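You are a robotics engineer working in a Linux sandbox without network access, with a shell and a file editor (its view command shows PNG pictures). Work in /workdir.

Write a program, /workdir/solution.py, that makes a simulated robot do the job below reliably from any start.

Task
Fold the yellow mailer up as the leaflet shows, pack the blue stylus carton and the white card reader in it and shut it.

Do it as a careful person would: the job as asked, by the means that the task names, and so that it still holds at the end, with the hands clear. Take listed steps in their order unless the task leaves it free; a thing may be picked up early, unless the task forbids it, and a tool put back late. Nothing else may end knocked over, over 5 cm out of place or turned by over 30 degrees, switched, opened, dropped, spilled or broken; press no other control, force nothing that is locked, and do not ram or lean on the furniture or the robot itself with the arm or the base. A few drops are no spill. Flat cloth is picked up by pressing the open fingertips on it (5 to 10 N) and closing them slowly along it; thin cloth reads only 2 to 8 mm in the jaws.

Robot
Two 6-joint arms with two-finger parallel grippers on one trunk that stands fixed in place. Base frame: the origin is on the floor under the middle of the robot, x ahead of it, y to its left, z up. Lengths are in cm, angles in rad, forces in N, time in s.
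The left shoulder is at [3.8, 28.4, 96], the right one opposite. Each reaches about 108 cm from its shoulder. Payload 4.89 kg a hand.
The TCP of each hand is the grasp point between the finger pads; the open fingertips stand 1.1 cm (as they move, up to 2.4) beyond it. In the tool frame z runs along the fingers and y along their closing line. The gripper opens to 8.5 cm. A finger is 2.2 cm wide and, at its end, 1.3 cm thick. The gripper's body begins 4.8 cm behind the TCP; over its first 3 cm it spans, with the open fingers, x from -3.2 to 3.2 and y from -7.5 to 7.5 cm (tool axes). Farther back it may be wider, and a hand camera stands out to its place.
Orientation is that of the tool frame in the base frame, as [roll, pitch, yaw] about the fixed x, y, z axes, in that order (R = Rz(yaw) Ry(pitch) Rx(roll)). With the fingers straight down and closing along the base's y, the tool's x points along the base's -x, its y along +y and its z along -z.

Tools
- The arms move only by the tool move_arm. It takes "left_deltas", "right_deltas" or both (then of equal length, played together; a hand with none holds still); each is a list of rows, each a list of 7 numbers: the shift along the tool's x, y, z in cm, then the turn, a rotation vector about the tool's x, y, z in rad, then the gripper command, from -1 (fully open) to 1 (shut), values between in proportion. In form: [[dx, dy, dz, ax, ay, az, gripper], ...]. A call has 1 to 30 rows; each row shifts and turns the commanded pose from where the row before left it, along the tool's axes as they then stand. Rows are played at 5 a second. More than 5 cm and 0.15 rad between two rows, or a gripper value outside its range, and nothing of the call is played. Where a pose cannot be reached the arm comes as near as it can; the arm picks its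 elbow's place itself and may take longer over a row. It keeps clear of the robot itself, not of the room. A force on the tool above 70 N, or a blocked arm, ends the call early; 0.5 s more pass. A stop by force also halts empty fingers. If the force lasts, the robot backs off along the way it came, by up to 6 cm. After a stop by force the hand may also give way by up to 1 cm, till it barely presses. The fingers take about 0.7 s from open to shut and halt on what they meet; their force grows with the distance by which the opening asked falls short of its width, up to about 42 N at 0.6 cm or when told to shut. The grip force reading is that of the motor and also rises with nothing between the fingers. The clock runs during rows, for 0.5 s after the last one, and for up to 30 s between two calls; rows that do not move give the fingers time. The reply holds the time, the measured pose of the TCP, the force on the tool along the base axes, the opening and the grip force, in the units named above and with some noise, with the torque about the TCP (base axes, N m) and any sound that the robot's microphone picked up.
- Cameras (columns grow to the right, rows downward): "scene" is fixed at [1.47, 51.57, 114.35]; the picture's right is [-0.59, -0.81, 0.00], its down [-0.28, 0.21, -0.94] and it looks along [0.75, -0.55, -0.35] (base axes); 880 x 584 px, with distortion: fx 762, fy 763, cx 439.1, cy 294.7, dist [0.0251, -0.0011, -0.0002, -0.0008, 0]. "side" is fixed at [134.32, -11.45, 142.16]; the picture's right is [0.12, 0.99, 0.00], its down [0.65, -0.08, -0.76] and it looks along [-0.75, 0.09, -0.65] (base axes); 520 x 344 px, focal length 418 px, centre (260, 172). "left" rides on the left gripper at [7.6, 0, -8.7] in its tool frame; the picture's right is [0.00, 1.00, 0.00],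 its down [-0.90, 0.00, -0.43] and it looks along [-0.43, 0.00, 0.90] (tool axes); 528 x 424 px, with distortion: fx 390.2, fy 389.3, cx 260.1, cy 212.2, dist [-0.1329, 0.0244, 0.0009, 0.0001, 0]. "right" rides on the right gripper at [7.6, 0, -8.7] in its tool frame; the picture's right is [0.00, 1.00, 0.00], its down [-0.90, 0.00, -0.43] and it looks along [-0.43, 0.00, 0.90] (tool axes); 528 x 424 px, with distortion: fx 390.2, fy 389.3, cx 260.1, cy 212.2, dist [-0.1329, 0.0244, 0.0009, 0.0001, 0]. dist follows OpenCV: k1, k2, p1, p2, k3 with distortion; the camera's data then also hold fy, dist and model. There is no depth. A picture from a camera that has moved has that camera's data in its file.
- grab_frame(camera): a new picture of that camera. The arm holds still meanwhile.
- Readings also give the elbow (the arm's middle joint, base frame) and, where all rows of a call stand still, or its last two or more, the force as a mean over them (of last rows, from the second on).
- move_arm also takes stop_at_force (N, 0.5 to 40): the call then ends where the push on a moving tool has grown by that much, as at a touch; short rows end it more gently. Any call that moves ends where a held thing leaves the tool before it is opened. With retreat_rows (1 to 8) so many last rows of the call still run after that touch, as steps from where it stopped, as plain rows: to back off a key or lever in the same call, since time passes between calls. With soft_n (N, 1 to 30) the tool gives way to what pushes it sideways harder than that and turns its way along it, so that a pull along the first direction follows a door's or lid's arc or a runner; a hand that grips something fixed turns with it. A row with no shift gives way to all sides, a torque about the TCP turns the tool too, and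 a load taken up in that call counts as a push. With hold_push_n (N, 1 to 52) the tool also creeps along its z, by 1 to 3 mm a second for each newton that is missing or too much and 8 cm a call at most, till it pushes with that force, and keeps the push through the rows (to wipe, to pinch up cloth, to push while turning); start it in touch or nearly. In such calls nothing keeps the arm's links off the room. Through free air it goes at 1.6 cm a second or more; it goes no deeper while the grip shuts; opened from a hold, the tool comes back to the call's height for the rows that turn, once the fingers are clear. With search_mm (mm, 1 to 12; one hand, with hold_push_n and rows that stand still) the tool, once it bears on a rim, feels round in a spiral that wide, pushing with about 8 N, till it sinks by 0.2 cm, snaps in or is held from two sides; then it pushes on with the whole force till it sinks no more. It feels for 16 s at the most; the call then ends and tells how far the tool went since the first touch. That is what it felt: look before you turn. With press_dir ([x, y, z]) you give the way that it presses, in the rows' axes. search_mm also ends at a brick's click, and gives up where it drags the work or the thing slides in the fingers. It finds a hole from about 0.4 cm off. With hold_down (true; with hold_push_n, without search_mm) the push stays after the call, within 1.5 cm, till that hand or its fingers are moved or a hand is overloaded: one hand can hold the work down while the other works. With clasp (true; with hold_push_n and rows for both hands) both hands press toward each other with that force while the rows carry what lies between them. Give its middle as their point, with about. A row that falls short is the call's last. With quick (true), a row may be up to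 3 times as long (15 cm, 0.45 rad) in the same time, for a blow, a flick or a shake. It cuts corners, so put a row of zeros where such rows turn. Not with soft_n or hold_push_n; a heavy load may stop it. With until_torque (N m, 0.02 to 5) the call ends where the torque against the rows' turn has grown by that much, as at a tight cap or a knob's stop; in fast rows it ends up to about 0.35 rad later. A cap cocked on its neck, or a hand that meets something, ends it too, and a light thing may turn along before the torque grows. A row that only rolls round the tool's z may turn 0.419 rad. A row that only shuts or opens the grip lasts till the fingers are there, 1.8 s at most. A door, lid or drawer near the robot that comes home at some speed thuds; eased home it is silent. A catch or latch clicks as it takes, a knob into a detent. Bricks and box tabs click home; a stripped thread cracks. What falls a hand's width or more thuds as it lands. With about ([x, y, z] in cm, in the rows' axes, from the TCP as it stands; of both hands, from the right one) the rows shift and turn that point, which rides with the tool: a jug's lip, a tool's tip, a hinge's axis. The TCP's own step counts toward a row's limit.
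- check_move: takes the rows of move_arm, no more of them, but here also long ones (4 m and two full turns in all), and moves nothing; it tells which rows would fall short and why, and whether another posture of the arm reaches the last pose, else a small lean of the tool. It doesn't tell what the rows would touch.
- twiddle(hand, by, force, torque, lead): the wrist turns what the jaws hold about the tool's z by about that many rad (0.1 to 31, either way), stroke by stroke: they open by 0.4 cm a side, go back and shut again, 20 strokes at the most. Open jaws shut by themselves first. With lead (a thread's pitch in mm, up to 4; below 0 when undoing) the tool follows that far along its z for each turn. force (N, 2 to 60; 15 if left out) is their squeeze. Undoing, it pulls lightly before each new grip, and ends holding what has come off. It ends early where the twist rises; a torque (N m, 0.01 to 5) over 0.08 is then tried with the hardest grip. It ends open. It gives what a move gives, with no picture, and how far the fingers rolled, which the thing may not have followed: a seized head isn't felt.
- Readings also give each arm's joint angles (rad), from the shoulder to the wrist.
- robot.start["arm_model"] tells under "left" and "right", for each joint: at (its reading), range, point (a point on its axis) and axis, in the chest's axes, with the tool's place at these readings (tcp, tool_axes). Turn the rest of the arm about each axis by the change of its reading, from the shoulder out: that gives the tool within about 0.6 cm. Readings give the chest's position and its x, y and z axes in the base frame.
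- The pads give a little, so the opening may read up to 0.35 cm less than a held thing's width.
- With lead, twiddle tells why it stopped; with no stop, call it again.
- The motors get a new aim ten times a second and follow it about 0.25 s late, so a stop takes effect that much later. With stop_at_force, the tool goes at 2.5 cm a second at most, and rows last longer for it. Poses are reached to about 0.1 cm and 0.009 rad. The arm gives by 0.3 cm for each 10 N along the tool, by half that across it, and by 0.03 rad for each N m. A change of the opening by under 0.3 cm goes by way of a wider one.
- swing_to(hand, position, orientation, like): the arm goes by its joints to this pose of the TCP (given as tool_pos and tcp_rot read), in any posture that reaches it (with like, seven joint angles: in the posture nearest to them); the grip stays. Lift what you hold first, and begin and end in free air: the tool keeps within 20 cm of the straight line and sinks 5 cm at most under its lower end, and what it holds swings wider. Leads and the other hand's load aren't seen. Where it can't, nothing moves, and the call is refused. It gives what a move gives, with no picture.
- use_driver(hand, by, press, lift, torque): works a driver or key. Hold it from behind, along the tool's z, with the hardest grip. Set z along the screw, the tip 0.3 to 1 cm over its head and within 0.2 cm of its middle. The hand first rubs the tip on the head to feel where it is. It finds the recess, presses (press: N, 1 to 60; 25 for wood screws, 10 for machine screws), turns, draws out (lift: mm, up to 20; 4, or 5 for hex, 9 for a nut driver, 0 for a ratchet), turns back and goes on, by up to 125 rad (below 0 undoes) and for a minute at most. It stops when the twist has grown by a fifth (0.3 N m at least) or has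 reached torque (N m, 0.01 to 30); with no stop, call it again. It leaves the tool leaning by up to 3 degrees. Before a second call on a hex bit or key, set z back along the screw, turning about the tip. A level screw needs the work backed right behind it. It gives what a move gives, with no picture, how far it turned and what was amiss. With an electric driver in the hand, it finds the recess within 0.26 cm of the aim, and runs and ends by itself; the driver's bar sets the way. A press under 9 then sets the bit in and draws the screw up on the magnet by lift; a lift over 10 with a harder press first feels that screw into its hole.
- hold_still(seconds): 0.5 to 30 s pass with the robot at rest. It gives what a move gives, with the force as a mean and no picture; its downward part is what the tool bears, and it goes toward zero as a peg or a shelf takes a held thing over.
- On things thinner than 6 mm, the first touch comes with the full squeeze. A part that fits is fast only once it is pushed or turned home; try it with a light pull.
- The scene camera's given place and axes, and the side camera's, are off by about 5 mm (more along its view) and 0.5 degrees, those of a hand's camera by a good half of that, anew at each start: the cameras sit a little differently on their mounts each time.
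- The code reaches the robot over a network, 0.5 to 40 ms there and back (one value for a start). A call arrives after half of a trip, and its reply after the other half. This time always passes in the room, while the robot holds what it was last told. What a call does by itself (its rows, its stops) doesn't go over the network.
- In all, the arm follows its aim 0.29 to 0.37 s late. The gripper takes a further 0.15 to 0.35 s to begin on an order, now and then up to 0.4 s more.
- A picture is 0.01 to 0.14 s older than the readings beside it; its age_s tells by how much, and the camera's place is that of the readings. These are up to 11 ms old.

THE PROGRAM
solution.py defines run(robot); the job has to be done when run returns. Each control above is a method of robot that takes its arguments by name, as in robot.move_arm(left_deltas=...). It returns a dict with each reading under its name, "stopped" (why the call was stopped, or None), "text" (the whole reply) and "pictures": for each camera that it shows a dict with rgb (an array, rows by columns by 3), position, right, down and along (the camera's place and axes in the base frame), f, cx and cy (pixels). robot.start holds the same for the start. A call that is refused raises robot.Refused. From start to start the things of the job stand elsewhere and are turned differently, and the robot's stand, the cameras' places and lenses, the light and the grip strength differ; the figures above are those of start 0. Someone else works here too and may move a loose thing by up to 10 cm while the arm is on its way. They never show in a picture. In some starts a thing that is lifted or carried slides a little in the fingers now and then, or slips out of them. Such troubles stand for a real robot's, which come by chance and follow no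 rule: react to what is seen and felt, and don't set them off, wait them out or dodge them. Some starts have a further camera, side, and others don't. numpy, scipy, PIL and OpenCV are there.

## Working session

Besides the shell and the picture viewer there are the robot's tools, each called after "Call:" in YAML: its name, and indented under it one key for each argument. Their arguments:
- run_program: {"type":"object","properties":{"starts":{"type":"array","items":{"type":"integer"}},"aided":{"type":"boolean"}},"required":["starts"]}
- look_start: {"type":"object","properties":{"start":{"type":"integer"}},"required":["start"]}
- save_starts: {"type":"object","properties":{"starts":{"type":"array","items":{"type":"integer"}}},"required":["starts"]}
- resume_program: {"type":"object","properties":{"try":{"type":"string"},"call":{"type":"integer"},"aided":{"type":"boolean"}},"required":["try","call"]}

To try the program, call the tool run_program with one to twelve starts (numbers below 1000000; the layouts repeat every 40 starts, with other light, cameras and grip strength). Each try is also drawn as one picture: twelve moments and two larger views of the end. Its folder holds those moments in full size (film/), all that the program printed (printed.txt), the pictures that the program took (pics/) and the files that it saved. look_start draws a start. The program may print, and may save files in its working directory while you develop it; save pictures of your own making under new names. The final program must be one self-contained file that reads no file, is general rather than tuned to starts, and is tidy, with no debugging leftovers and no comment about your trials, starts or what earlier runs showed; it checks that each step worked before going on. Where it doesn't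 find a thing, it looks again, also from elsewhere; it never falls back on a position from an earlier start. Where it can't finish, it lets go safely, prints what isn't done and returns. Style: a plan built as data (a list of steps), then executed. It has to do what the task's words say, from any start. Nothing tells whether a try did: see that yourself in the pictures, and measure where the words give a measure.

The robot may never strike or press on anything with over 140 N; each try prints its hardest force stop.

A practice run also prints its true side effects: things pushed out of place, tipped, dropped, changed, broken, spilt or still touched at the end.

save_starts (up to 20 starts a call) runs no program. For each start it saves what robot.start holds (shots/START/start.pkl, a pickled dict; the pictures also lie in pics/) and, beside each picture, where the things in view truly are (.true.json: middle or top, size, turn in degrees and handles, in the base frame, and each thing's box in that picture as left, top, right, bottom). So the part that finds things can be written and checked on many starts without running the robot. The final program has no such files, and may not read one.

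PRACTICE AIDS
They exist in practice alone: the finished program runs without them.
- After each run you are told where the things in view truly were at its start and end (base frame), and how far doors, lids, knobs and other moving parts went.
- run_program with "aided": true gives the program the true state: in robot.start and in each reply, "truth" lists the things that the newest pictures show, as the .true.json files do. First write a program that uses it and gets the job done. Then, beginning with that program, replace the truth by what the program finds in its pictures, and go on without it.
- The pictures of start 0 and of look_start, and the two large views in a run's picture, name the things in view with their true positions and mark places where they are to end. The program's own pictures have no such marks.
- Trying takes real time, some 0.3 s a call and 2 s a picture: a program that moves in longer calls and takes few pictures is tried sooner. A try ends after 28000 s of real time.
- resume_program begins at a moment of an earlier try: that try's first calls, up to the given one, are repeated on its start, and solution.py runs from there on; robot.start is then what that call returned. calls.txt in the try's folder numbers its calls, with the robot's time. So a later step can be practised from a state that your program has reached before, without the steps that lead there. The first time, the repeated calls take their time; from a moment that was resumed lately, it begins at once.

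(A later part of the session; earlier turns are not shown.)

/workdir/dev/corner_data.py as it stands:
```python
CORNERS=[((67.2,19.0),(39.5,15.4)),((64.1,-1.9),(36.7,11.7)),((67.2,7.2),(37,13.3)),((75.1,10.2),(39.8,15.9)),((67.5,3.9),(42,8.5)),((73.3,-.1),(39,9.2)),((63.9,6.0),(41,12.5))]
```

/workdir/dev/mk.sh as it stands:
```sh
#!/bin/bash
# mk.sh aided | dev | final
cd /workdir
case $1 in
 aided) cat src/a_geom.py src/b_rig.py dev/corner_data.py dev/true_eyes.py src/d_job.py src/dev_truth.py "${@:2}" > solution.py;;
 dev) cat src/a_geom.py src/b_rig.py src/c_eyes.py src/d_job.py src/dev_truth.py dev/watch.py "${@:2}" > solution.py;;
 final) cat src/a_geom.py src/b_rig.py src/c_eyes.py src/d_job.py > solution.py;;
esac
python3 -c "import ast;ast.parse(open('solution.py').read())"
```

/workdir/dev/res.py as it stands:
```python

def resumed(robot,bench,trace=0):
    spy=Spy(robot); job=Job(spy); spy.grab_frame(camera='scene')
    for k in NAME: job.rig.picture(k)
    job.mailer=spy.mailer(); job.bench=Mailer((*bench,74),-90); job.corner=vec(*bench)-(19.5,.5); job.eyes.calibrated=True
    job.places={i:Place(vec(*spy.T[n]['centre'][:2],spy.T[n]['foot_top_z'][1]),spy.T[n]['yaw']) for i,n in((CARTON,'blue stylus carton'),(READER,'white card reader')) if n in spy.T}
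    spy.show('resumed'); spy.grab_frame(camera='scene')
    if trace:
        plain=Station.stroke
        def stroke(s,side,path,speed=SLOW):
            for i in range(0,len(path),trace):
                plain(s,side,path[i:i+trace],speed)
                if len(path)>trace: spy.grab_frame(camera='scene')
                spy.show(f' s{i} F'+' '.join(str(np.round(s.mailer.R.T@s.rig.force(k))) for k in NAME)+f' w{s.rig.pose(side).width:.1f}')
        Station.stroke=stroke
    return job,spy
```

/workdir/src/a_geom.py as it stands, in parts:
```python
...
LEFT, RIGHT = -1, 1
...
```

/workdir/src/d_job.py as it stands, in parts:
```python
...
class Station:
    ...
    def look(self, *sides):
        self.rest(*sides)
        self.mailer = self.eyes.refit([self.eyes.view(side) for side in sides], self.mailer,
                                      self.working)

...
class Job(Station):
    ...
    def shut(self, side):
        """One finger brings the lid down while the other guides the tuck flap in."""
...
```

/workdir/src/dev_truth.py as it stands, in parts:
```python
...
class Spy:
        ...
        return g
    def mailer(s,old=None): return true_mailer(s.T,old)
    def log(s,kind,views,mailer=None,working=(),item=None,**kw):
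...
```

Call:
resume_program:
  try: "runs/035_start7"
  call: 329
  aided: true

```text
start 7: the program ran to its end; ended at 783 s after 42 calls; force stops 0; side effects: none; picture: runs/036_start7/film.png
truly, at the start (base frame, cm): yellow mailer middle [64.1, -1.9, 74.1], turned -51.0 degrees; blue stylus carton middle [100.8, -3.8, 74.8], turned -48.0 degrees; yellow mailer inside top [64.4, -1.6, 74.3], turned -51.0 degrees; white card reader middle [89.0, -19.4, 74.8], turned 102.0 degrees; yellow mailer left lid wing middle [70.2, 15.8, 74.1], turned to 0.0 degrees (shut 90.0, open 0.0); yellow mailer left back ear middle [63.4, 11.4, 74.1], turned to 0.0 degrees (shut 90.0, open 0.0); yellow mailer lid middle [76.4, 8.2, 74.1], turned to -0.0 degrees (shut 90.0, open 0.0); yellow mailer left inner wall middle [52.6, 12.1, 74.1], turned to -0.0 degrees (shut 90.0, open 0.0); yellow mailer left wall top middle [54.6, 9.7, 74.1], turned to -0.0 degrees (shut 90.0, open 0.0); yellow mailer tuck flap middle [82.2, 13.0, 74.1], turned to -0.0 degrees (shut 90.0, open 0.0); yellow mailer left outer wall middle [56.6, 7.2, 74.1], turned to -0.0 degrees (shut 90.0, open 0.0); yellow mailer back wall middle [70.3, 3.2, 74.1], turned to -0.0 degrees (shut 90.0, open 0.0); leaflet middle [95.9, 25.7, 87.3], turned -53.0 degrees; yellow mailer right front ear middle [64.8, -15.2, 74.1], turned to -0.0 degrees (shut 90.0, open 0.0); yellow mailer right inner wall middle [75.6, -15.9, 74.1], turned to -0.0 degrees (shut 90.0, open 0.0); yellow mailer right wall top middle [73.6, -13.5, 74.1], turned to -0.0 degrees (shut 90.0, open 0.0)
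truly, at the end (base frame, cm): yellow mailer middle [56.3, 10.8, 74.1], turned -100.0 degrees; blue stylus carton middle [95.1, -4.2, 74.8], turned -48.0 degrees; yellow mailer inside top [56.7, 10.7, 74.3], turned -100.0 degrees; white card reader middle [59.0, 10.1, 75.1], turned 79.0 degrees; yellow mailer tuck flap middle [52.1, 11.6, 85.8], turned to 71.1 degrees (shut 90.0, open 0.0); yellow mailer right lid wing middle [54.9, 3.1, 82.0], turned to 87.7 degrees (shut 90.0, open 0.0); yellow mailer right wall top middle [54.8, 2.4, 79.9], turned to 92.4 degrees (shut 90.0, open 0.0); yellow mailer left lid wing middle [57.7, 18.5, 82.0], turned to 87.7 degrees (shut 90.0, open 0.0); yellow mailer lid middle [57.8, 10.5, 83.5], turned to 44.0 degrees (shut 90.0, open 0.0); yellow mailer right front ear middle [51.9, 3.0, 77.0], turned to 89.4 degrees (shut 90.0, open 0.0); yellow mailer left wall top middle [57.9, 19.2, 79.9], turned to 93.0 degrees (shut 90.0, open 0.0); yellow mailer right outer wall middle [54.7, 2.1, 77.1], turned to 89.5 degrees (shut 90.0, open 0.0); yellow mailer right inner wall middle [54.9, 2.8, 77.1], turned to 86.9 degrees (shut 90.0, open 0.0); yellow mailer left front ear middle [55.0, 19.7, 77.0], turned to 89.4 degrees (shut 90.0, open 0.0); yellow mailer right back ear middle [57.6, 1.9, 76.9], turned to 89.5 degrees (shut 90.0, open 0.0); yellow mailer left outer wall middle [57.9, 19.5, 77.1], turned to 89.5 degrees (shut 90.0, open 0.0)
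truly, parts that move: yellow mailer left lid wing turns from 90 (shut) to 0 (open) degrees: 0 at the start, 0 to 142.1 on the way, 87.7 at the end; yellow mailer left back ear turns from 90 (shut) to 0 (open) degrees: 0 at the start, -22.8 to 156.7 on the way, 89.5 at the end; yellow mailer lid turns from 90 (shut) to 0 (open) degrees: -0 at the start, -0.3 to 83.9 on the way, 44 at the end; yellow mailer left inner wall turns from 90 (shut) to 0 (open) degrees: -0 at the start, -0 to 136.8 on the way, 86.3 at the end; yellow mailer left wall top turns from 90 (shut) to 0 (open) degrees: -0 at the start, -0.4 to 94.2 on the way, 93 at the end; yellow mailer tuck flap turns from 90 (shut) to 0 (open) degrees: -0 at the start, -2.7 to 138.2 on the way, 71.1 at the end; yellow mailer left outer wall turns from 90 (shut) to 0 (open) degrees: -0 at the start, -0 to 90.5 on the way, 89.5 at the end; yellow mailer back wall turns from 90 (shut) to 0 (open) degrees: -0 at the start, -0.1 to 147.7 on the way, 91.3 at the end
   ! 0 hardest press of base, trunk or arm so far: 53 N
#3 t737 resumed tuck=72 feL=89 outerL=90 topL=86 innerL=93 wingL=85 feR=89 outerR=90 topR=89 innerR=90 wingR=83 @ 56.6 12.1 74.1 -86.0 0
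#8 t744  s0 F[-0.  0. -0.] [-0. -1. -1.] w6.6 front=85 back=86 beL=89
#13 t751  s0 F[-1. -4. 30.] [0. 1. 1.] w8.0 lid=4
#15 t753  s4 F[-0. -3. 30.] [0. 2. 2.] w8.1 back=91 lid=15
#17 t755  s8 F[ 0. -3. 29.] [5. 5. 7.] w6.8 lid=29 topL=89 @ 56.3 12.0 74.1 -87.0 0
#19 t757  s12 F[-1. -4. 29.] [ 1. 11. 11.] w6.3 tuck=82
#21 t760  s16 F[-2. -5. 29.] [ 4.  8. 14.] w5.7 lid=32 tuck=100 topL=94 innerL=86 wingL=87 topR=95 wingR=85 @ 56.1 11.9 74.1 -89.0 0
#23 t762  s20 F[-2. -4. 29.] [ 3.  7. 11.] w5.2 lid=40 tuck=110 wingR=87
#25 t763  s24 F[-2. -5. 28.] [ 2.  2. 18.] w5.6 lid=49 tuck=101
#27 t766  s28 F[-1. -4. 29.] [ 3. -3. 17.] w6.5 lid=69 tuck=78
#29 t767  s32 F[-1. -4. 30.] [ 2. -5. 16.] w6.9 lid=80 tuck=66
#31 t769  s0 F[-2. -4. 30.] [ 0. -4. 19.] w7.1 front=89 lid=84 tuck=61 topR=93
#33 t771  s4 F[-1. -4. 30.] [ 0.  2. 13.] w6.7 lid=73 tuck=74
#38 t779  s0 F[ 0. -0.  1.] [-0.  0. -1.] w6.5 lid=44 tuck=71 innerR=87 @ 56.3 10.8 74.1 -100.0 0
#42 t783  beR=90
```

```bash
cd /workdir && cat > dev/r.py <<'E'
def run(robot):
    job,spy=resumed(robot,(54.3,12.5))
    job.shut(RIGHT); job.look(LEFT,RIGHT)
    job,spy=resumed(spy.again(job),(54.3,12.5),3)
    job.shut(RIGHT); job.look(LEFT,RIGHT)
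E
python3 - <<'E'
s=open('/workdir/src/dev_truth.py').read()
s=s.replace("    def mailer(s,old=None)","    def again(s,job): s.r.start=job.rig.reading; return s.r\n    def mailer(s,old=None)")
open('/workdir/src/dev_truth.py','w').write(s)
E
dev/mk.sh aided dev/res.py dev/r.py
```

```text
(no output)
```

Call:
resume_program:
  try: "runs/035_start7"
  call: 329
  aided: true

```text
start 7: the program ran to its end; ended at 818 s after 63 calls; force stops 0; side effects: none; picture: runs/037_start7/film.png
truly, at the start (base frame, cm): yellow mailer middle [64.1, -1.9, 74.1], turned -51.0 degrees; blue stylus carton middle [100.8, -3.8, 74.8], turned -48.0 degrees; yellow mailer inside top [64.4, -1.6, 74.3], turned -51.0 degrees; white card reader middle [89.0, -19.4, 74.8], turned 102.0 degrees; yellow mailer left lid wing middle [70.2, 15.8, 74.1], turned to 0.0 degrees (shut 90.0, open 0.0); yellow mailer left back ear middle [63.4, 11.4, 74.1], turned to 0.0 degrees (shut 90.0, open 0.0); yellow mailer lid middle [76.4, 8.2, 74.1], turned to -0.0 degrees (shut 90.0, open 0.0); yellow mailer left inner wall middle [52.6, 12.1, 74.1], turned to -0.0 degrees (shut 90.0, open 0.0); yellow mailer left wall top middle [54.6, 9.7, 74.1], turned to -0.0 degrees (shut 90.0, open 0.0); yellow mailer tuck flap middle [82.2, 13.0, 74.1], turned to -0.0 degrees (shut 90.0, open 0.0); yellow mailer left outer wall middle [56.6, 7.2, 74.1], turned to -0.0 degrees (shut 90.0, open 0.0); yellow mailer back wall middle [70.3, 3.2, 74.1], turned to -0.0 degrees (shut 90.0, open 0.0); leaflet middle [95.9, 25.7, 87.3], turned -53.0 degrees; yellow mailer right front ear middle [64.8, -15.2, 74.1], turned to -0.0 degrees (shut 90.0, open 0.0); yellow mailer right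 inner wall middle [75.6, -15.9, 74.1], turned to -0.0 degrees (shut 90.0, open 0.0); yellow mailer right wall top middle [73.6, -13.5, 74.1], turned to -0.0 degrees (shut 90.0, open 0.0)
truly, at the end (base frame, cm): yellow mailer middle [56.0, 11.8, 74.1], turned -91.0 degrees; blue stylus carton middle [95.1, -4.2, 74.8], turned -48.0 degrees; yellow mailer inside top [56.4, 11.8, 74.3], turned -91.0 degrees; white card reader middle [58.7, 11.5, 75.1], turned 88.0 degrees; yellow mailer right wall top middle [55.8, 3.2, 79.9], turned to 93.5 degrees (shut 90.0, open 0.0); yellow mailer left wall top middle [56.1, 20.3, 80.0], turned to 86.2 degrees (shut 90.0, open 0.0); yellow mailer right front ear middle [52.7, 3.3, 77.0], turned to 89.4 degrees (shut 90.0, open 0.0); yellow mailer left front ear middle [53.1, 20.3, 77.0], turned to 89.4 degrees (shut 90.0, open 0.0); yellow mailer right lid wing middle [55.9, 4.0, 77.6], turned to 88.9 degrees (shut 90.0, open 0.0); yellow mailer right outer wall middle [55.8, 2.9, 77.1], turned to 89.5 degrees (shut 90.0, open 0.0); yellow mailer right inner wall middle [55.8, 3.6, 77.1], turned to 85.7 degrees (shut 90.0, open 0.0); yellow mailer left lid wing middle [56.2, 19.5, 77.6], turned to 88.9 degrees (shut 90.0, open 0.0); yellow mailer left outer wall middle [56.2, 20.6, 77.1], turned to 89.5 degrees (shut 90.0, open 0.0); yellow mailer left inner wall middle [56.1, 19.9, 77.2], turned to 93.0 degrees (shut 90.0, open 0.0); yellow mailer lid middle [56.0, 11.8, 79.7], turned to 91.2 degrees (shut 90.0, open 0.0); yellow mailer front wall middle [50.7, 11.9, 77.0], turned to 86.7 degrees (shut 90.0, open 0.0)
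truly, parts that move: yellow mailer left lid wing turns from 90 (shut) to 0 (open) degrees: 0 at the start, 0 to 89 on the way, 88.9 at the end; yellow mailer left back ear turns from 90 (shut) to 0 (open) degrees: 0 at the start, 0 to 89.5 on the way, 89.5 at the end; yellow mailer lid turns from 90 (shut) to 0 (open) degrees: -0 at the start, -0.3 to 91.4 on the way, 91.2 at the end; yellow mailer left inner wall turns from 90 (shut) to 0 (open) degrees: -0 at the start, -0 to 93 on the way, 93 at the end; yellow mailer left wall top turns from 90 (shut) to 0 (open) degrees: -0 at the start, -0 to 86.3 on the way, 86.2 at the end; yellow mailer tuck flap turns from 90 (shut) to 0 (open) degrees: -0 at the start, -0 to 126 on the way, 88.3 at the end; yellow mailer left outer wall turns from 90 (shut) to 0 (open) degrees: -0 at the start, -0 to 90.1 on the way, 89.5 at the end; yellow mailer back wall turns from 90 (shut) to 0 (open) degrees: -0 at the start, -0 to 91.3 on the way, 91.3 at the end
   ! 0 hardest press of base, trunk or arm so far: 53 N
#3 t737 resumed tuck=72 feL=89 outerL=90 topL=86 innerL=93 wingL=85 feR=89 outerR=90 topR=89 innerR=90 wingR=83 @ 56.6 12.1 74.1 -86.0 0
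#10 t745  front=85 back=86 beL=90
#23 t777  back=91 lid=91 tuck=88 wingL=89 beR=90 topR=94 innerR=86 wingR=89 @ 55.9 11.8 74.1 -91.0 0
   ! 0 hardest press of base, trunk or arm so far: 53 N
#3 t777 resumed front=87 lid=91 feL=89 outerL=90 topL=86 innerL=93 wingL=89 feR=89 beR=90 outerR=90 topR=94 innerR=86 wingR=89 @ 55.9 11.8 74.1 -91.0 0
#7 t782  s0 F[0. 1. 1.] [ 0. -0. -1.] w6.6 back=91 tuck=88
#12 t788  s0 F[-1. -4. 31.] [-0.  0. -0.] w6.4 
#14 t790  s3 F[-1. -3. 29.] [ 1. -1. -0.] w4.8 
#16 t792  s6 F[-1. -3. 31.] [ 0. -0.  1.] w4.3 
#18 t795  s9 F[-1. -4. 30.] [-1.  0.  0.] w3.7 
#20 t798  s12 F[-1. -4. 30.] [ 1. -1. -0.] w3.3 
#22 t799  s15 F[ 0. -3. 30.] [-0. -0. -0.] w3.3 
#24 t801  s18 F[-0. -3. 30.] [-0. -1.  0.] w5.5 
#26 t802  s21 F[-0. -3. 30.] [-0.  0.  0.] w5.9 
#28 t803  s24 F[-1. -2. 30.] [0. 0. 0.] w5.9 
#30 t805  s0 F[-0. -3. 29.] [-2.  0.  5.] w5.9 
#32 t807  s3 F[-0. -2. 29.] [ 1. -1. -0.] w5.8 
#36 t814  s0 F[ 1. -1.  0.] [ 0.  1. -0.] w6.5
```

```bash
cd /workdir; ls src dev runs; wc -l src/*.py; cat src/a_geom.py
```

```text
dev:
clear.py
corner_data.py
corners.py
d1.py
d2.py
d3.py
d4.py
e1.py
e2.py
e3.py
e4.py
fake.py
job1.py
job1_034.py
kin.py
lay.py
lib0.py
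mk.sh
mont.py
r.py
res.py
summ.py
true_eyes.py
vis.py

runs:
003_start0
004_start17
005_start17
006_start17
007_start17
008_start17
009_start17
010_start5
011_start5
012_start5
013_start5
014_start5
015_start5
016_start5
017_start5
018_start5
019_start5
020_start5
021_start5
022_start5
023_start5
024_start5
025_start5
026_start5
027_start5
028_start5
029_start5
030_start5
031_start5
032_start5
033_start5
034_start5
035_start3
035_start34
035_start38
035_start7
036_start7
037_start7

src:
a_geom.py
b_rig.py
d_job.py
dev_truth.py
  247 src/a_geom.py
  108 src/b_rig.py
  724 src/d_job.py
   42 src/dev_truth.py
 1121 total
"""Fold a roll-end mailer, pack a stylus carton and a card reader in it, and shut it.

The mailer's frame: u across it (to its right), v from the front wall toward the lid, z up
from the table. Lengths are in cm, and angles in degrees unless they go to the robot.
"""
import heapq
import itertools
import re
from collections import namedtuple

import cv2
import numpy as np
from scipy.spatial import cKDTree
from scipy.spatial.transform import Rotation

X, Y, Z = np.eye(3)
LEFT, RIGHT = -1, 1
NAME = {LEFT: "left", RIGHT: "right"}


class Failed(Exception):
    """A step cannot be brought to a good end."""


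# ---------------------------------------------------------------- geometry

def vec(*values):
    return np.array(values, float)


def norm(v):
    return float(np.linalg.norm(v))


def unit(v):
    return np.asarray(v, float) / norm(v)


def sin(degrees):
    return np.sin(np.radians(degrees))


def cos(degrees):
    return np.cos(np.radians(degrees))


def wrap(degrees, period=360):
    return (degrees + period / 2) % period - period / 2


def span(start, end, step):
    """Evenly spaced values from start to end, at most step apart."""
    return np.linspace(start, end, max(2, int(np.ceil(abs(end - start) / step)) + 1))


def ramp(x, xs, ys):
    return float(np.interp(x, xs, ys))


def turn(axis, degrees):
    x, y, z = axis
    cross = np.array([[0, -z, y], [z, 0, -x], [-y, x, 0]])
    return np.eye(3) + sin(degrees) * cross + (1 - cos(degrees)) * cross @ cross


def rotvec(matrix):
    return Rotation.from_matrix(matrix).as_rotvec()


def filled(outline):
    """Points about a centimetre apart all over a polygon."""
    outline = np.array(outline, np.float32)
    (left, low), (right, high) = outline.min(axis=0), outline.max(axis=0)
    return np.array([(u, v) for u in span(left, right, 1) for v in span(low, high, 1)
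                     if cv2.pointPolygonTest(outline, (float(u), float(v)), True) > -0.3])


# ---------------------------------------------------------------- the gripper

OPEN = 8.5
PAD_WIDTH, PAD_THICK = 2.2, 0.75
UPRIGHT = np.column_stack([-Y, -X, -Z])
CAMERA_PLACE, CAMERA_AXIS = vec(7.6, 0, -8.7), vec(-0.43, 0, 0.90)
Pose = namedtuple("Pose", "p R width")


def tip_reach(width):
    """How far the fingertips stand beyond the TCP at this opening."""
    return 1.13 + 0.93 * (np.sqrt(5.7 ** 2 - (width / 2 - 0.5) ** 2) - 4.293)


def lean(out=0.0, back=0.0, twist=0.0, side=RIGHT):
    """A tool orientation in the mailer's frame.

    With all at zero the fingers point down and close along u, with the camera to the front.
    The wrist leans out to the given side and back toward the lid; a twist of 90 brings the
    camera round to that side.
    """
    tilt = Rotation.from_rotvec([-back, side * out, 0], degrees=True).as_matrix()
    return tilt @ turn(Z, side * twist) @ UPRIGHT


def tips_at(point, R, width=0.0):
    """The pose with the middle between the fingertips at point."""
    return Pose(np.asarray(point, float) - R[:, 2] * tip_reach(width), R, width)


def tip_extent(R, normal):
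    """How far the shut fingertips stand out from their middle, against normal."""
    x, y, z = R.T @ normal
    return abs(x) * PAD_WIDTH / 2 + max(abs(y) * PAD_THICK, abs(y) * 1.3 + z * 0.7)


def tips_on(point, normal, R):
    """The pose in which the shut fingertips just touch a plane at point."""
    return tips_at(point + normal * tip_extent(R, normal), R)


def viewing(point, R, distance):
    """The pose in which the hand's camera looks at point, with the fingers out of its way."""
    return Pose(point - R @ (distance * CAMERA_AXIS + CAMERA_PLACE), R, OPEN)


def shifted(pose, by):
    return pose._replace(p=pose.p + by)


def opened(pose, width):
    return pose._replace(width=width)


def drawn_back(pose, by):
    return shifted(pose, -by * pose.R[:, 2])


# ---------------------------------------------------------------- the mailer

CARD = 0.28
Panel = namedtuple("Panel", "parent pivot out length outline")


def mirrored(half):
    return half + [(-u, v) for u, v in reversed(half)]


def blank_panels():
    """Each panel as it lies flat: a point of its crease, the way out from there, its outline."""
    notch = [(1.2 * cos(a), -10.85 + 1.2 * sin(a)) for a in (70, 35, 0)]
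    round_end = [(5.0 + 2.2 * cos(a), 23.9 + 2.2 * sin(a)) for a in (0, 22, 45, 68, 90)]
    panels = {
        "base": Panel(None, (0, 0), (0, 1), 0, mirrored([(8.83, -5.15), (8.83, 5.15)])),
        "front": Panel("base", (0, -5.15), (0, -1), 5.7,
                       mirrored(notch + [(8.5, -10.85), (8.5, -5.15)])),
        "back": Panel("base", (0, 5.15), (0, 1), 5.8, mirrored([(8.5, 5.15), (8.5, 10.95)])),
        "lid": Panel("back", (0, 10.95), (0, 1), 9.97, mirrored([(7.72, 10.95), (7.72, 20.92)])),
        "tuck": Panel("lid", (0, 20.92), (0, 1), 5.18, mirrored([(7.2, 20.92)] + round_end)),
    }
    ear = [(8.5, 5.42), (12.85, 5.42), (13.15, 5.72), (13.15, 9.1), (10.8, 10.55), (8.5, 10.7)]
    sides = {
        "front ear": ("front", (8.5, -5.15), 4.65, [(u, -v) for u, v in reversed(ear)]),
        "back ear": ("back", (8.5, 5.15), 4.65, ear),
        "outer": ("base", (8.83, 0), 5.8, [(8.83, -5.2), (14.63, -5.2), (14.63, 5.2), (8.83, 5.2)]),
        "top": ("outer", (14.63, 0), 0.69,
                [(14.63, -4.85), (15.32, -4.85), (15.32, 4.85), (14.63, 4.85)]),
        "inner": ("top", (15.32, 0), 5.48,
                  [(15.32, -4.85), (20.8, -4.5), (20.8, 4.5), (15.32, 4.85)]),
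        "wing": ("lid", (7.72, 10.95), 4.78,
                 [(7.72, 11.25), (8.9, 11.6), (10.1, 12.45), (11.3, 13.75), (12.5, 15.5),
                  (12.5, 18.6), (7.72, 20.25)]),
    }
    for side in NAME:
        for name, (parent, (u0, v0), length, outline) in sides.items():
            parent = parent if parent in ("base", "front", "back", "lid") else (parent, side)
            outline = [(side * u, v) for u, v in outline][::side]
            panels[name, side] = Panel(parent, (side * u0, v0), (side, 0), length, outline)
    return panels


PANELS = blank_panels()
PANEL_POINTS = {name: filled(panel.outline) for name, panel in PANELS.items()}


class Mailer:
    """Where the mailer lies and how far each crease is folded."""

    def __init__(self, origin, yaw, folds=None):
        self.origin, self.yaw = np.array(origin, float), float(yaw)
        self.folds = dict.fromkeys(list(PANELS)[1:], 0.0) | (folds or {})

    @property
    def R(self):
        return turn(Z, self.yaw)

    def refolded(self, folds):
        return Mailer(self.origin, self.yaw, self.folds | folds)

    def to_base(self, pose):
        return Pose(self.origin + self.R @ pose.p, self.R @ pose.R, pose.width)

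    def to_own(self, pose):
        return Pose(self.R.T @ (pose.p - self.origin), self.R.T @ pose.R, pose.width)

    def placing(self, name):
        """The turn and the shift that take a panel from where it lies flat to where it is."""
        panel = PANELS[name]
        if panel.parent is None:
            return np.eye(3), np.zeros(3)
        R, t = self.placing(panel.parent)
        pivot = vec(*panel.pivot, CARD / 2)
        fold = turn((panel.out[1], -panel.out[0], 0), self.folds[name])
        return R @ fold, t + R @ (pivot - fold @ pivot)

    def spot(self, name, radius, along=0.0):
        """A point on a panel's outer face, radius from its crease, and the normal there."""
        panel = PANELS[name]
        out = vec(*panel.out, 0)
        R, t = self.placing(name)
        flat = vec(*panel.pivot, 0) + radius * out + along * np.abs(out[[1, 0, 2]])
        return R @ flat + t, -R[:, 2]

    def edge(self, name, along):
        """A point of a panel's free edge and the way out along the panel."""
        point = self.spot(name, PANELS[name].length, along)[0]
        return point, unit(point - self.spot(name, 0, along)[0])

    def footprint(self):
        """Points all over the ground under the mailer, in the base frame."""
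        points = []
        for name in PANELS:
            R, t = self.placing(name)
            points.append(PANEL_POINTS[name] @ R[:, :2].T + t)
        return (self.origin + np.vstack(points) @ self.R.T)[:, :2]


# ---------------------------------------------------------------- the things to pack

Item = namedtuple("Item", "name size")
Place = namedtuple("Place", "middle yaw")
CARTON = Item("stylus carton", (13.0, 3.2, 1.7))
READER = Item("card reader", (6.6, 4.2, 1.6))
ITEMS = (CARTON, READER)


def footprint(item, place):
    length, width, _ = item.size
    points = filled(mirrored([(length / 2, -width / 2), (length / 2, width / 2)]))
    return place.middle[:2] + points @ turn(Z, place.yaw)[:2, :2].T
```

```bash
cd /workdir; cat src/b_rig.py; cat dev/true_eyes.py; cat src/dev_truth.py; cat dev/mk.sh
```

```text
# ---------------------------------------------------------------- moving the arms

FAST, BRISK, SLOW, CREEP = 4.5, 1.5, 0.7, 0.2  # cm a row
ROWS_A_CALL = 30


def between(a, b, share):
    """The pose part of the way from a to b, with the fingertips on a straight line."""
    R = a.R @ Rotation.from_rotvec(share * rotvec(a.R.T @ b.R)).as_matrix()
    tip = (1 - share) * (a.p + 2 * a.R[:, 2]) + share * (b.p + 2 * b.R[:, 2])
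    return Pose(tip - 2 * R[:, 2], R, (1 - share) * a.width + share * b.width)


class Rig:
    """Both arms, driven by poses in the base frame."""

    def __init__(self, robot):
        self.robot = robot
        self.reading = robot.start
        self.aim = {side: self.pose(side) for side in NAME}

    def pose(self, side):
        name = NAME[side]
        R = Rotation.from_euler("xyz", self.reading[name + "_tcp_rot"]).as_matrix()
        return Pose(vec(*self.reading[name + "_tool_pos"]), R, self.reading[name + "_width"])

    def force(self, side):
        return vec(*self.reading[NAME[side] + "_ft_force"])

    def heard(self, sound):
        return re.search(f"heard.*{sound}", self.reading["text"]) is not None

    def adopt(self, side):
        """Takes the measured pose of a hand that nothing loads as its commanded pose."""
        self.aim[side] = opened(self.pose(side), self.aim[side].width)

    def row_to(self, side, pose):
        aim = self.aim[side]
        self.aim[side] = pose
        grip = float(np.clip(1 - 2 * pose.width / OPEN, -1, 1))
        return [*(aim.R.T @ (pose.p - aim.p)).tolist(), *rotvec(aim.R.T @ pose.R).tolist(), grip]

    def subdivide(self, paths, speed):
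        """Cuts the hands' paths into steps that are short enough for a row."""
        swing = min(0.14, 0.04 + 0.05 * speed)
        at, steps = dict(self.aim), []
        for goals in zip(*paths.values()):
            goals = dict(zip(paths, goals))
            rows = max(max(norm(goal.p - at[side].p) / speed,
                           norm(rotvec(at[side].R.T @ goal.R)) / swing)
                       for side, goal in goals.items())
            count = max(1, int(np.ceil(rows)))
            steps += [{side: between(at[side], goals[side], (i + 1) / count) for side in paths}
                      for i in range(count)]
            at |= goals
        return steps

    def play(self, paths, speed, **options):
        """Moves along lists of poses, one for each hand; gives why it stopped, or None.

        A stop only because card or a thing has left the fingers does not end the move.
        """
        steps, slips = self.subdivide(paths, speed), 0
        while steps:
            now, steps = steps[:ROWS_A_CALL], steps[ROWS_A_CALL:]
            rows = {NAME[side] + "_deltas": [self.row_to(side, step[side]) for step in now]
                    for side in paths}
            self.reading = self.robot.move_arm(**rows, **options)
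            stopped = self.reading["stopped"]
            if not stopped:
                continue
            row = re.search(r"stopped in row (\d+)", self.reading["text"])
            steps = now[int(np.clip(int(row[1]) if row else 1, 1, len(now))) - 1:] + steps
            for side in paths:
                self.aim[side] = opened(self.pose(side), steps[0][side].width)
            slips += 1
            if "left the tool" not in stopped or slips > 4:
                return stopped
            steps = self.subdivide({side: [step[side] for step in steps] for side in paths}, speed)
        return None

    def travel(self, paths, speed=FAST):
        """Moves through free air and comes to rest at the end of the paths."""
        for _ in range(2):
            stopped = self.play({side: path + path[-1:] * 2 for side, path in paths.items()}, speed)
            if stopped:
                raise Failed(stopped)
            for side in paths:
                self.adopt(side)
            if all(norm(self.aim[side].p - path[-1].p) < 0.6 for side, path in paths.items()):
                return
            paths = {side: path[-1:] for side, path in paths.items()}
        raise Failed("a hand cannot get to its goal")

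    def feel(self, paths, force, speed=SLOW):
        """Moves until a hand meets this force; tells whether one did."""
        return self.play(paths, speed, stop_at_force=force) is not None

    def push_down(self, side, force, width=None, rows=4, **options):
        """Builds up a downward push where the hand stands."""
        aim = self.aim[side] if width is None else opened(self.aim[side], width)
        self.play({side: [aim] * rows}, CREEP, hold_push_n=force,
                  press_dir=(aim.R.T @ -Z).tolist(), **options)

    def picture(self, side):
        return self.robot.grab_frame(camera=NAME[side])["pictures"][NAME[side]]


# ---- DEV: eyes from the truth
class Eyes:
    def __init__(s,rig): s.rig=rig; s.spy=rig.robot; s.calibrated=False; s.z=74.0
    def view(s,side):
        s.rig.picture(side); return dict(n=s.spy.n,side=side,hands=[[*s.rig.pose(k).p,*s.rig.pose(k).R.ravel(),s.rig.pose(k).width] for k in NAME])
    def place(s,item):
        t=s.spy.T.get('blue stylus carton' if item==CARTON else 'white card reader'); return Place(vec(*t['centre'][:2],t['foot_top_z'][1]),t['yaw'])
    def fresh(s):
        s.spy.grab_frame(camera='scene')
    def survey(s,views):
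        s.fresh(); s.spy.log('survey',views); m=s.spy.mailer()
        c=min(CORNERS,key=lambda c:norm(np.subtract(c[0],m.origin[:2])))[1]
        return vec(*c),m,{i:s.place(i) for i in ITEMS}
    def calibrate(s,views,mailer):
        s.calibrated=True; print('   table',mailer.origin[2]); s.spy.log('calibrate',views,mailer); return s.spy.mailer()
    def refit(s,views,mailer,working):
        s.spy.log('refit',views,mailer,working); s.spy.show(''); return s.spy.mailer(mailer)
    def find(s,item,views,mailer,near):
        s.spy.log('find',views,mailer,(),item); p=s.place(item); print('   ',item.name,p.middle,p.yaw,'own',mailer.R.T@(p.middle-mailer.origin),wrap(p.yaw-mailer.yaw,180)); return p
    def in_hand(s,item,views):
        s.spy.log('hand',views,None,(),item); p=s.place(item); h=s.rig.pose(RIGHT); print('    in hand',h.R.T@(p.middle-h.p))


import pickle
np.set_printoptions(precision=2,suppress=True,linewidth=170)
TN={'front wall':'front','back wall':'back','lid':'lid','tuck flap':'tuck'}
for _s in NAME:
    for _a,_b in(('front ear',)*2,('back ear',)*2,('outer wall','outer'),('wall top','top'),('inner wall','inner'),('lid wing','wing')): TN[NAME[_s]+' '+_a]=(_b,_s)
def nm(n): return n if isinstance(n,str) else ''.join(w[0] if ' ' in n[0] else w for w in n[0].split())+'LR'[n[1]>0]
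def true_mailer(T,old=None):
    t=T['yellow mailer']
    m=Mailer([*t['centre'][:2],74.0],t['yaw'],(old.folds if old else {})|{v:T[k]['now'] for k,v in TN.items() if k in T})
    return m
class Spy:
    def __init__(s,robot):
        s.r=robot; s.start=robot.start; s.Refused=robot.Refused; s.T={}; s.fresh=set(); s.n=0; s.last={}; s.at=(0,)*5; s.L=[]; s.t=0; s.said=''; s.take(robot.start)
    def take(s,rep):
        if rep.get('truth'):
            s.fresh=set()
            for t in rep['truth']:
                if not t['name'].startswith(('yellow mailer','blue stylus','white card','leaflet')): continue
                k=t['name'].replace('yellow mailer ',''); s.T[k]=t; s.fresh.add(k)
        s.t=rep.get('t',s.t)
        for l in rep.get('text','').split('\n'):
            if l and not l.startswith(('left_','right_','t:','chest','truth','taken')) and 'joints allow' not in l and 'as much as was asked' not in l and 'left the tool' not in l and l!=s.said: s.said=l if 'so far' in l else s.said; print('   !',s.n,l.replace('out of reach, approached as far as the arm can','OOR')[:170])
        return rep
    def __getattr__(s,k):
        f=getattr(s.r,k)
        def g(**kw):
            s.n+=1; return s.take(f(**kw))
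        return g
    def again(s,job): s.r.start=job.rig.reading; return s.r
    def mailer(s,old=None): return true_mailer(s.T,old)
    def log(s,kind,views,mailer=None,working=(),item=None,**kw):
        s.L.append(dict(kind=kind,views=views,before=mailer and (list(mailer.origin),mailer.yaw,dict(mailer.folds)),working=tuple(working),item=item and item.name,T=dict(s.T),fresh=set(s.fresh),n=s.n,t=s.t,**kw))
        pickle.dump(s.L,open('log.pkl','wb'))
    def show(s,tag=''):
        t=s.T['yellow mailer']; here=(*t['centre'],t['yaw'],t['tilt']); moved=max(np.abs(np.subtract(here,s.at))/(.25,.25,.15,1.5,1.5))>1
        if moved: s.at=here
        txt=' '.join(f"{nm(v)}={s.T[k]['now']:.0f}" for k,v in TN.items() if k in s.T and abs(s.T[k]['now']-s.last.get(k,0))>1.5 and not s.last.update({k:s.T[k]['now']}))
        if txt or moved or tag: print(f'#{s.n} t{s.t:.0f}',tag,txt,*(('@',*here) if moved else ()))
_run=run
def run(robot): _run(Spy(robot))
#!/bin/bash
# mk.sh aided | dev | final
cd /workdir
case $1 in
 aided) cat src/a_geom.py src/b_rig.py dev/corner_data.py dev/true_eyes.py src/d_job.py src/dev_truth.py "${@:2}" > solution.py;;
 dev) cat src/a_geom.py src/b_rig.py src/c_eyes.py src/d_job.py src/dev_truth.py dev/watch.py "${@:2}" > solution.py;;
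 final) cat src/a_geom.py src/b_rig.py src/c_eyes.py src/d_job.py > solution.py;;
esac
python3 -c "import ast;ast.parse(open('solution.py').read())"
```

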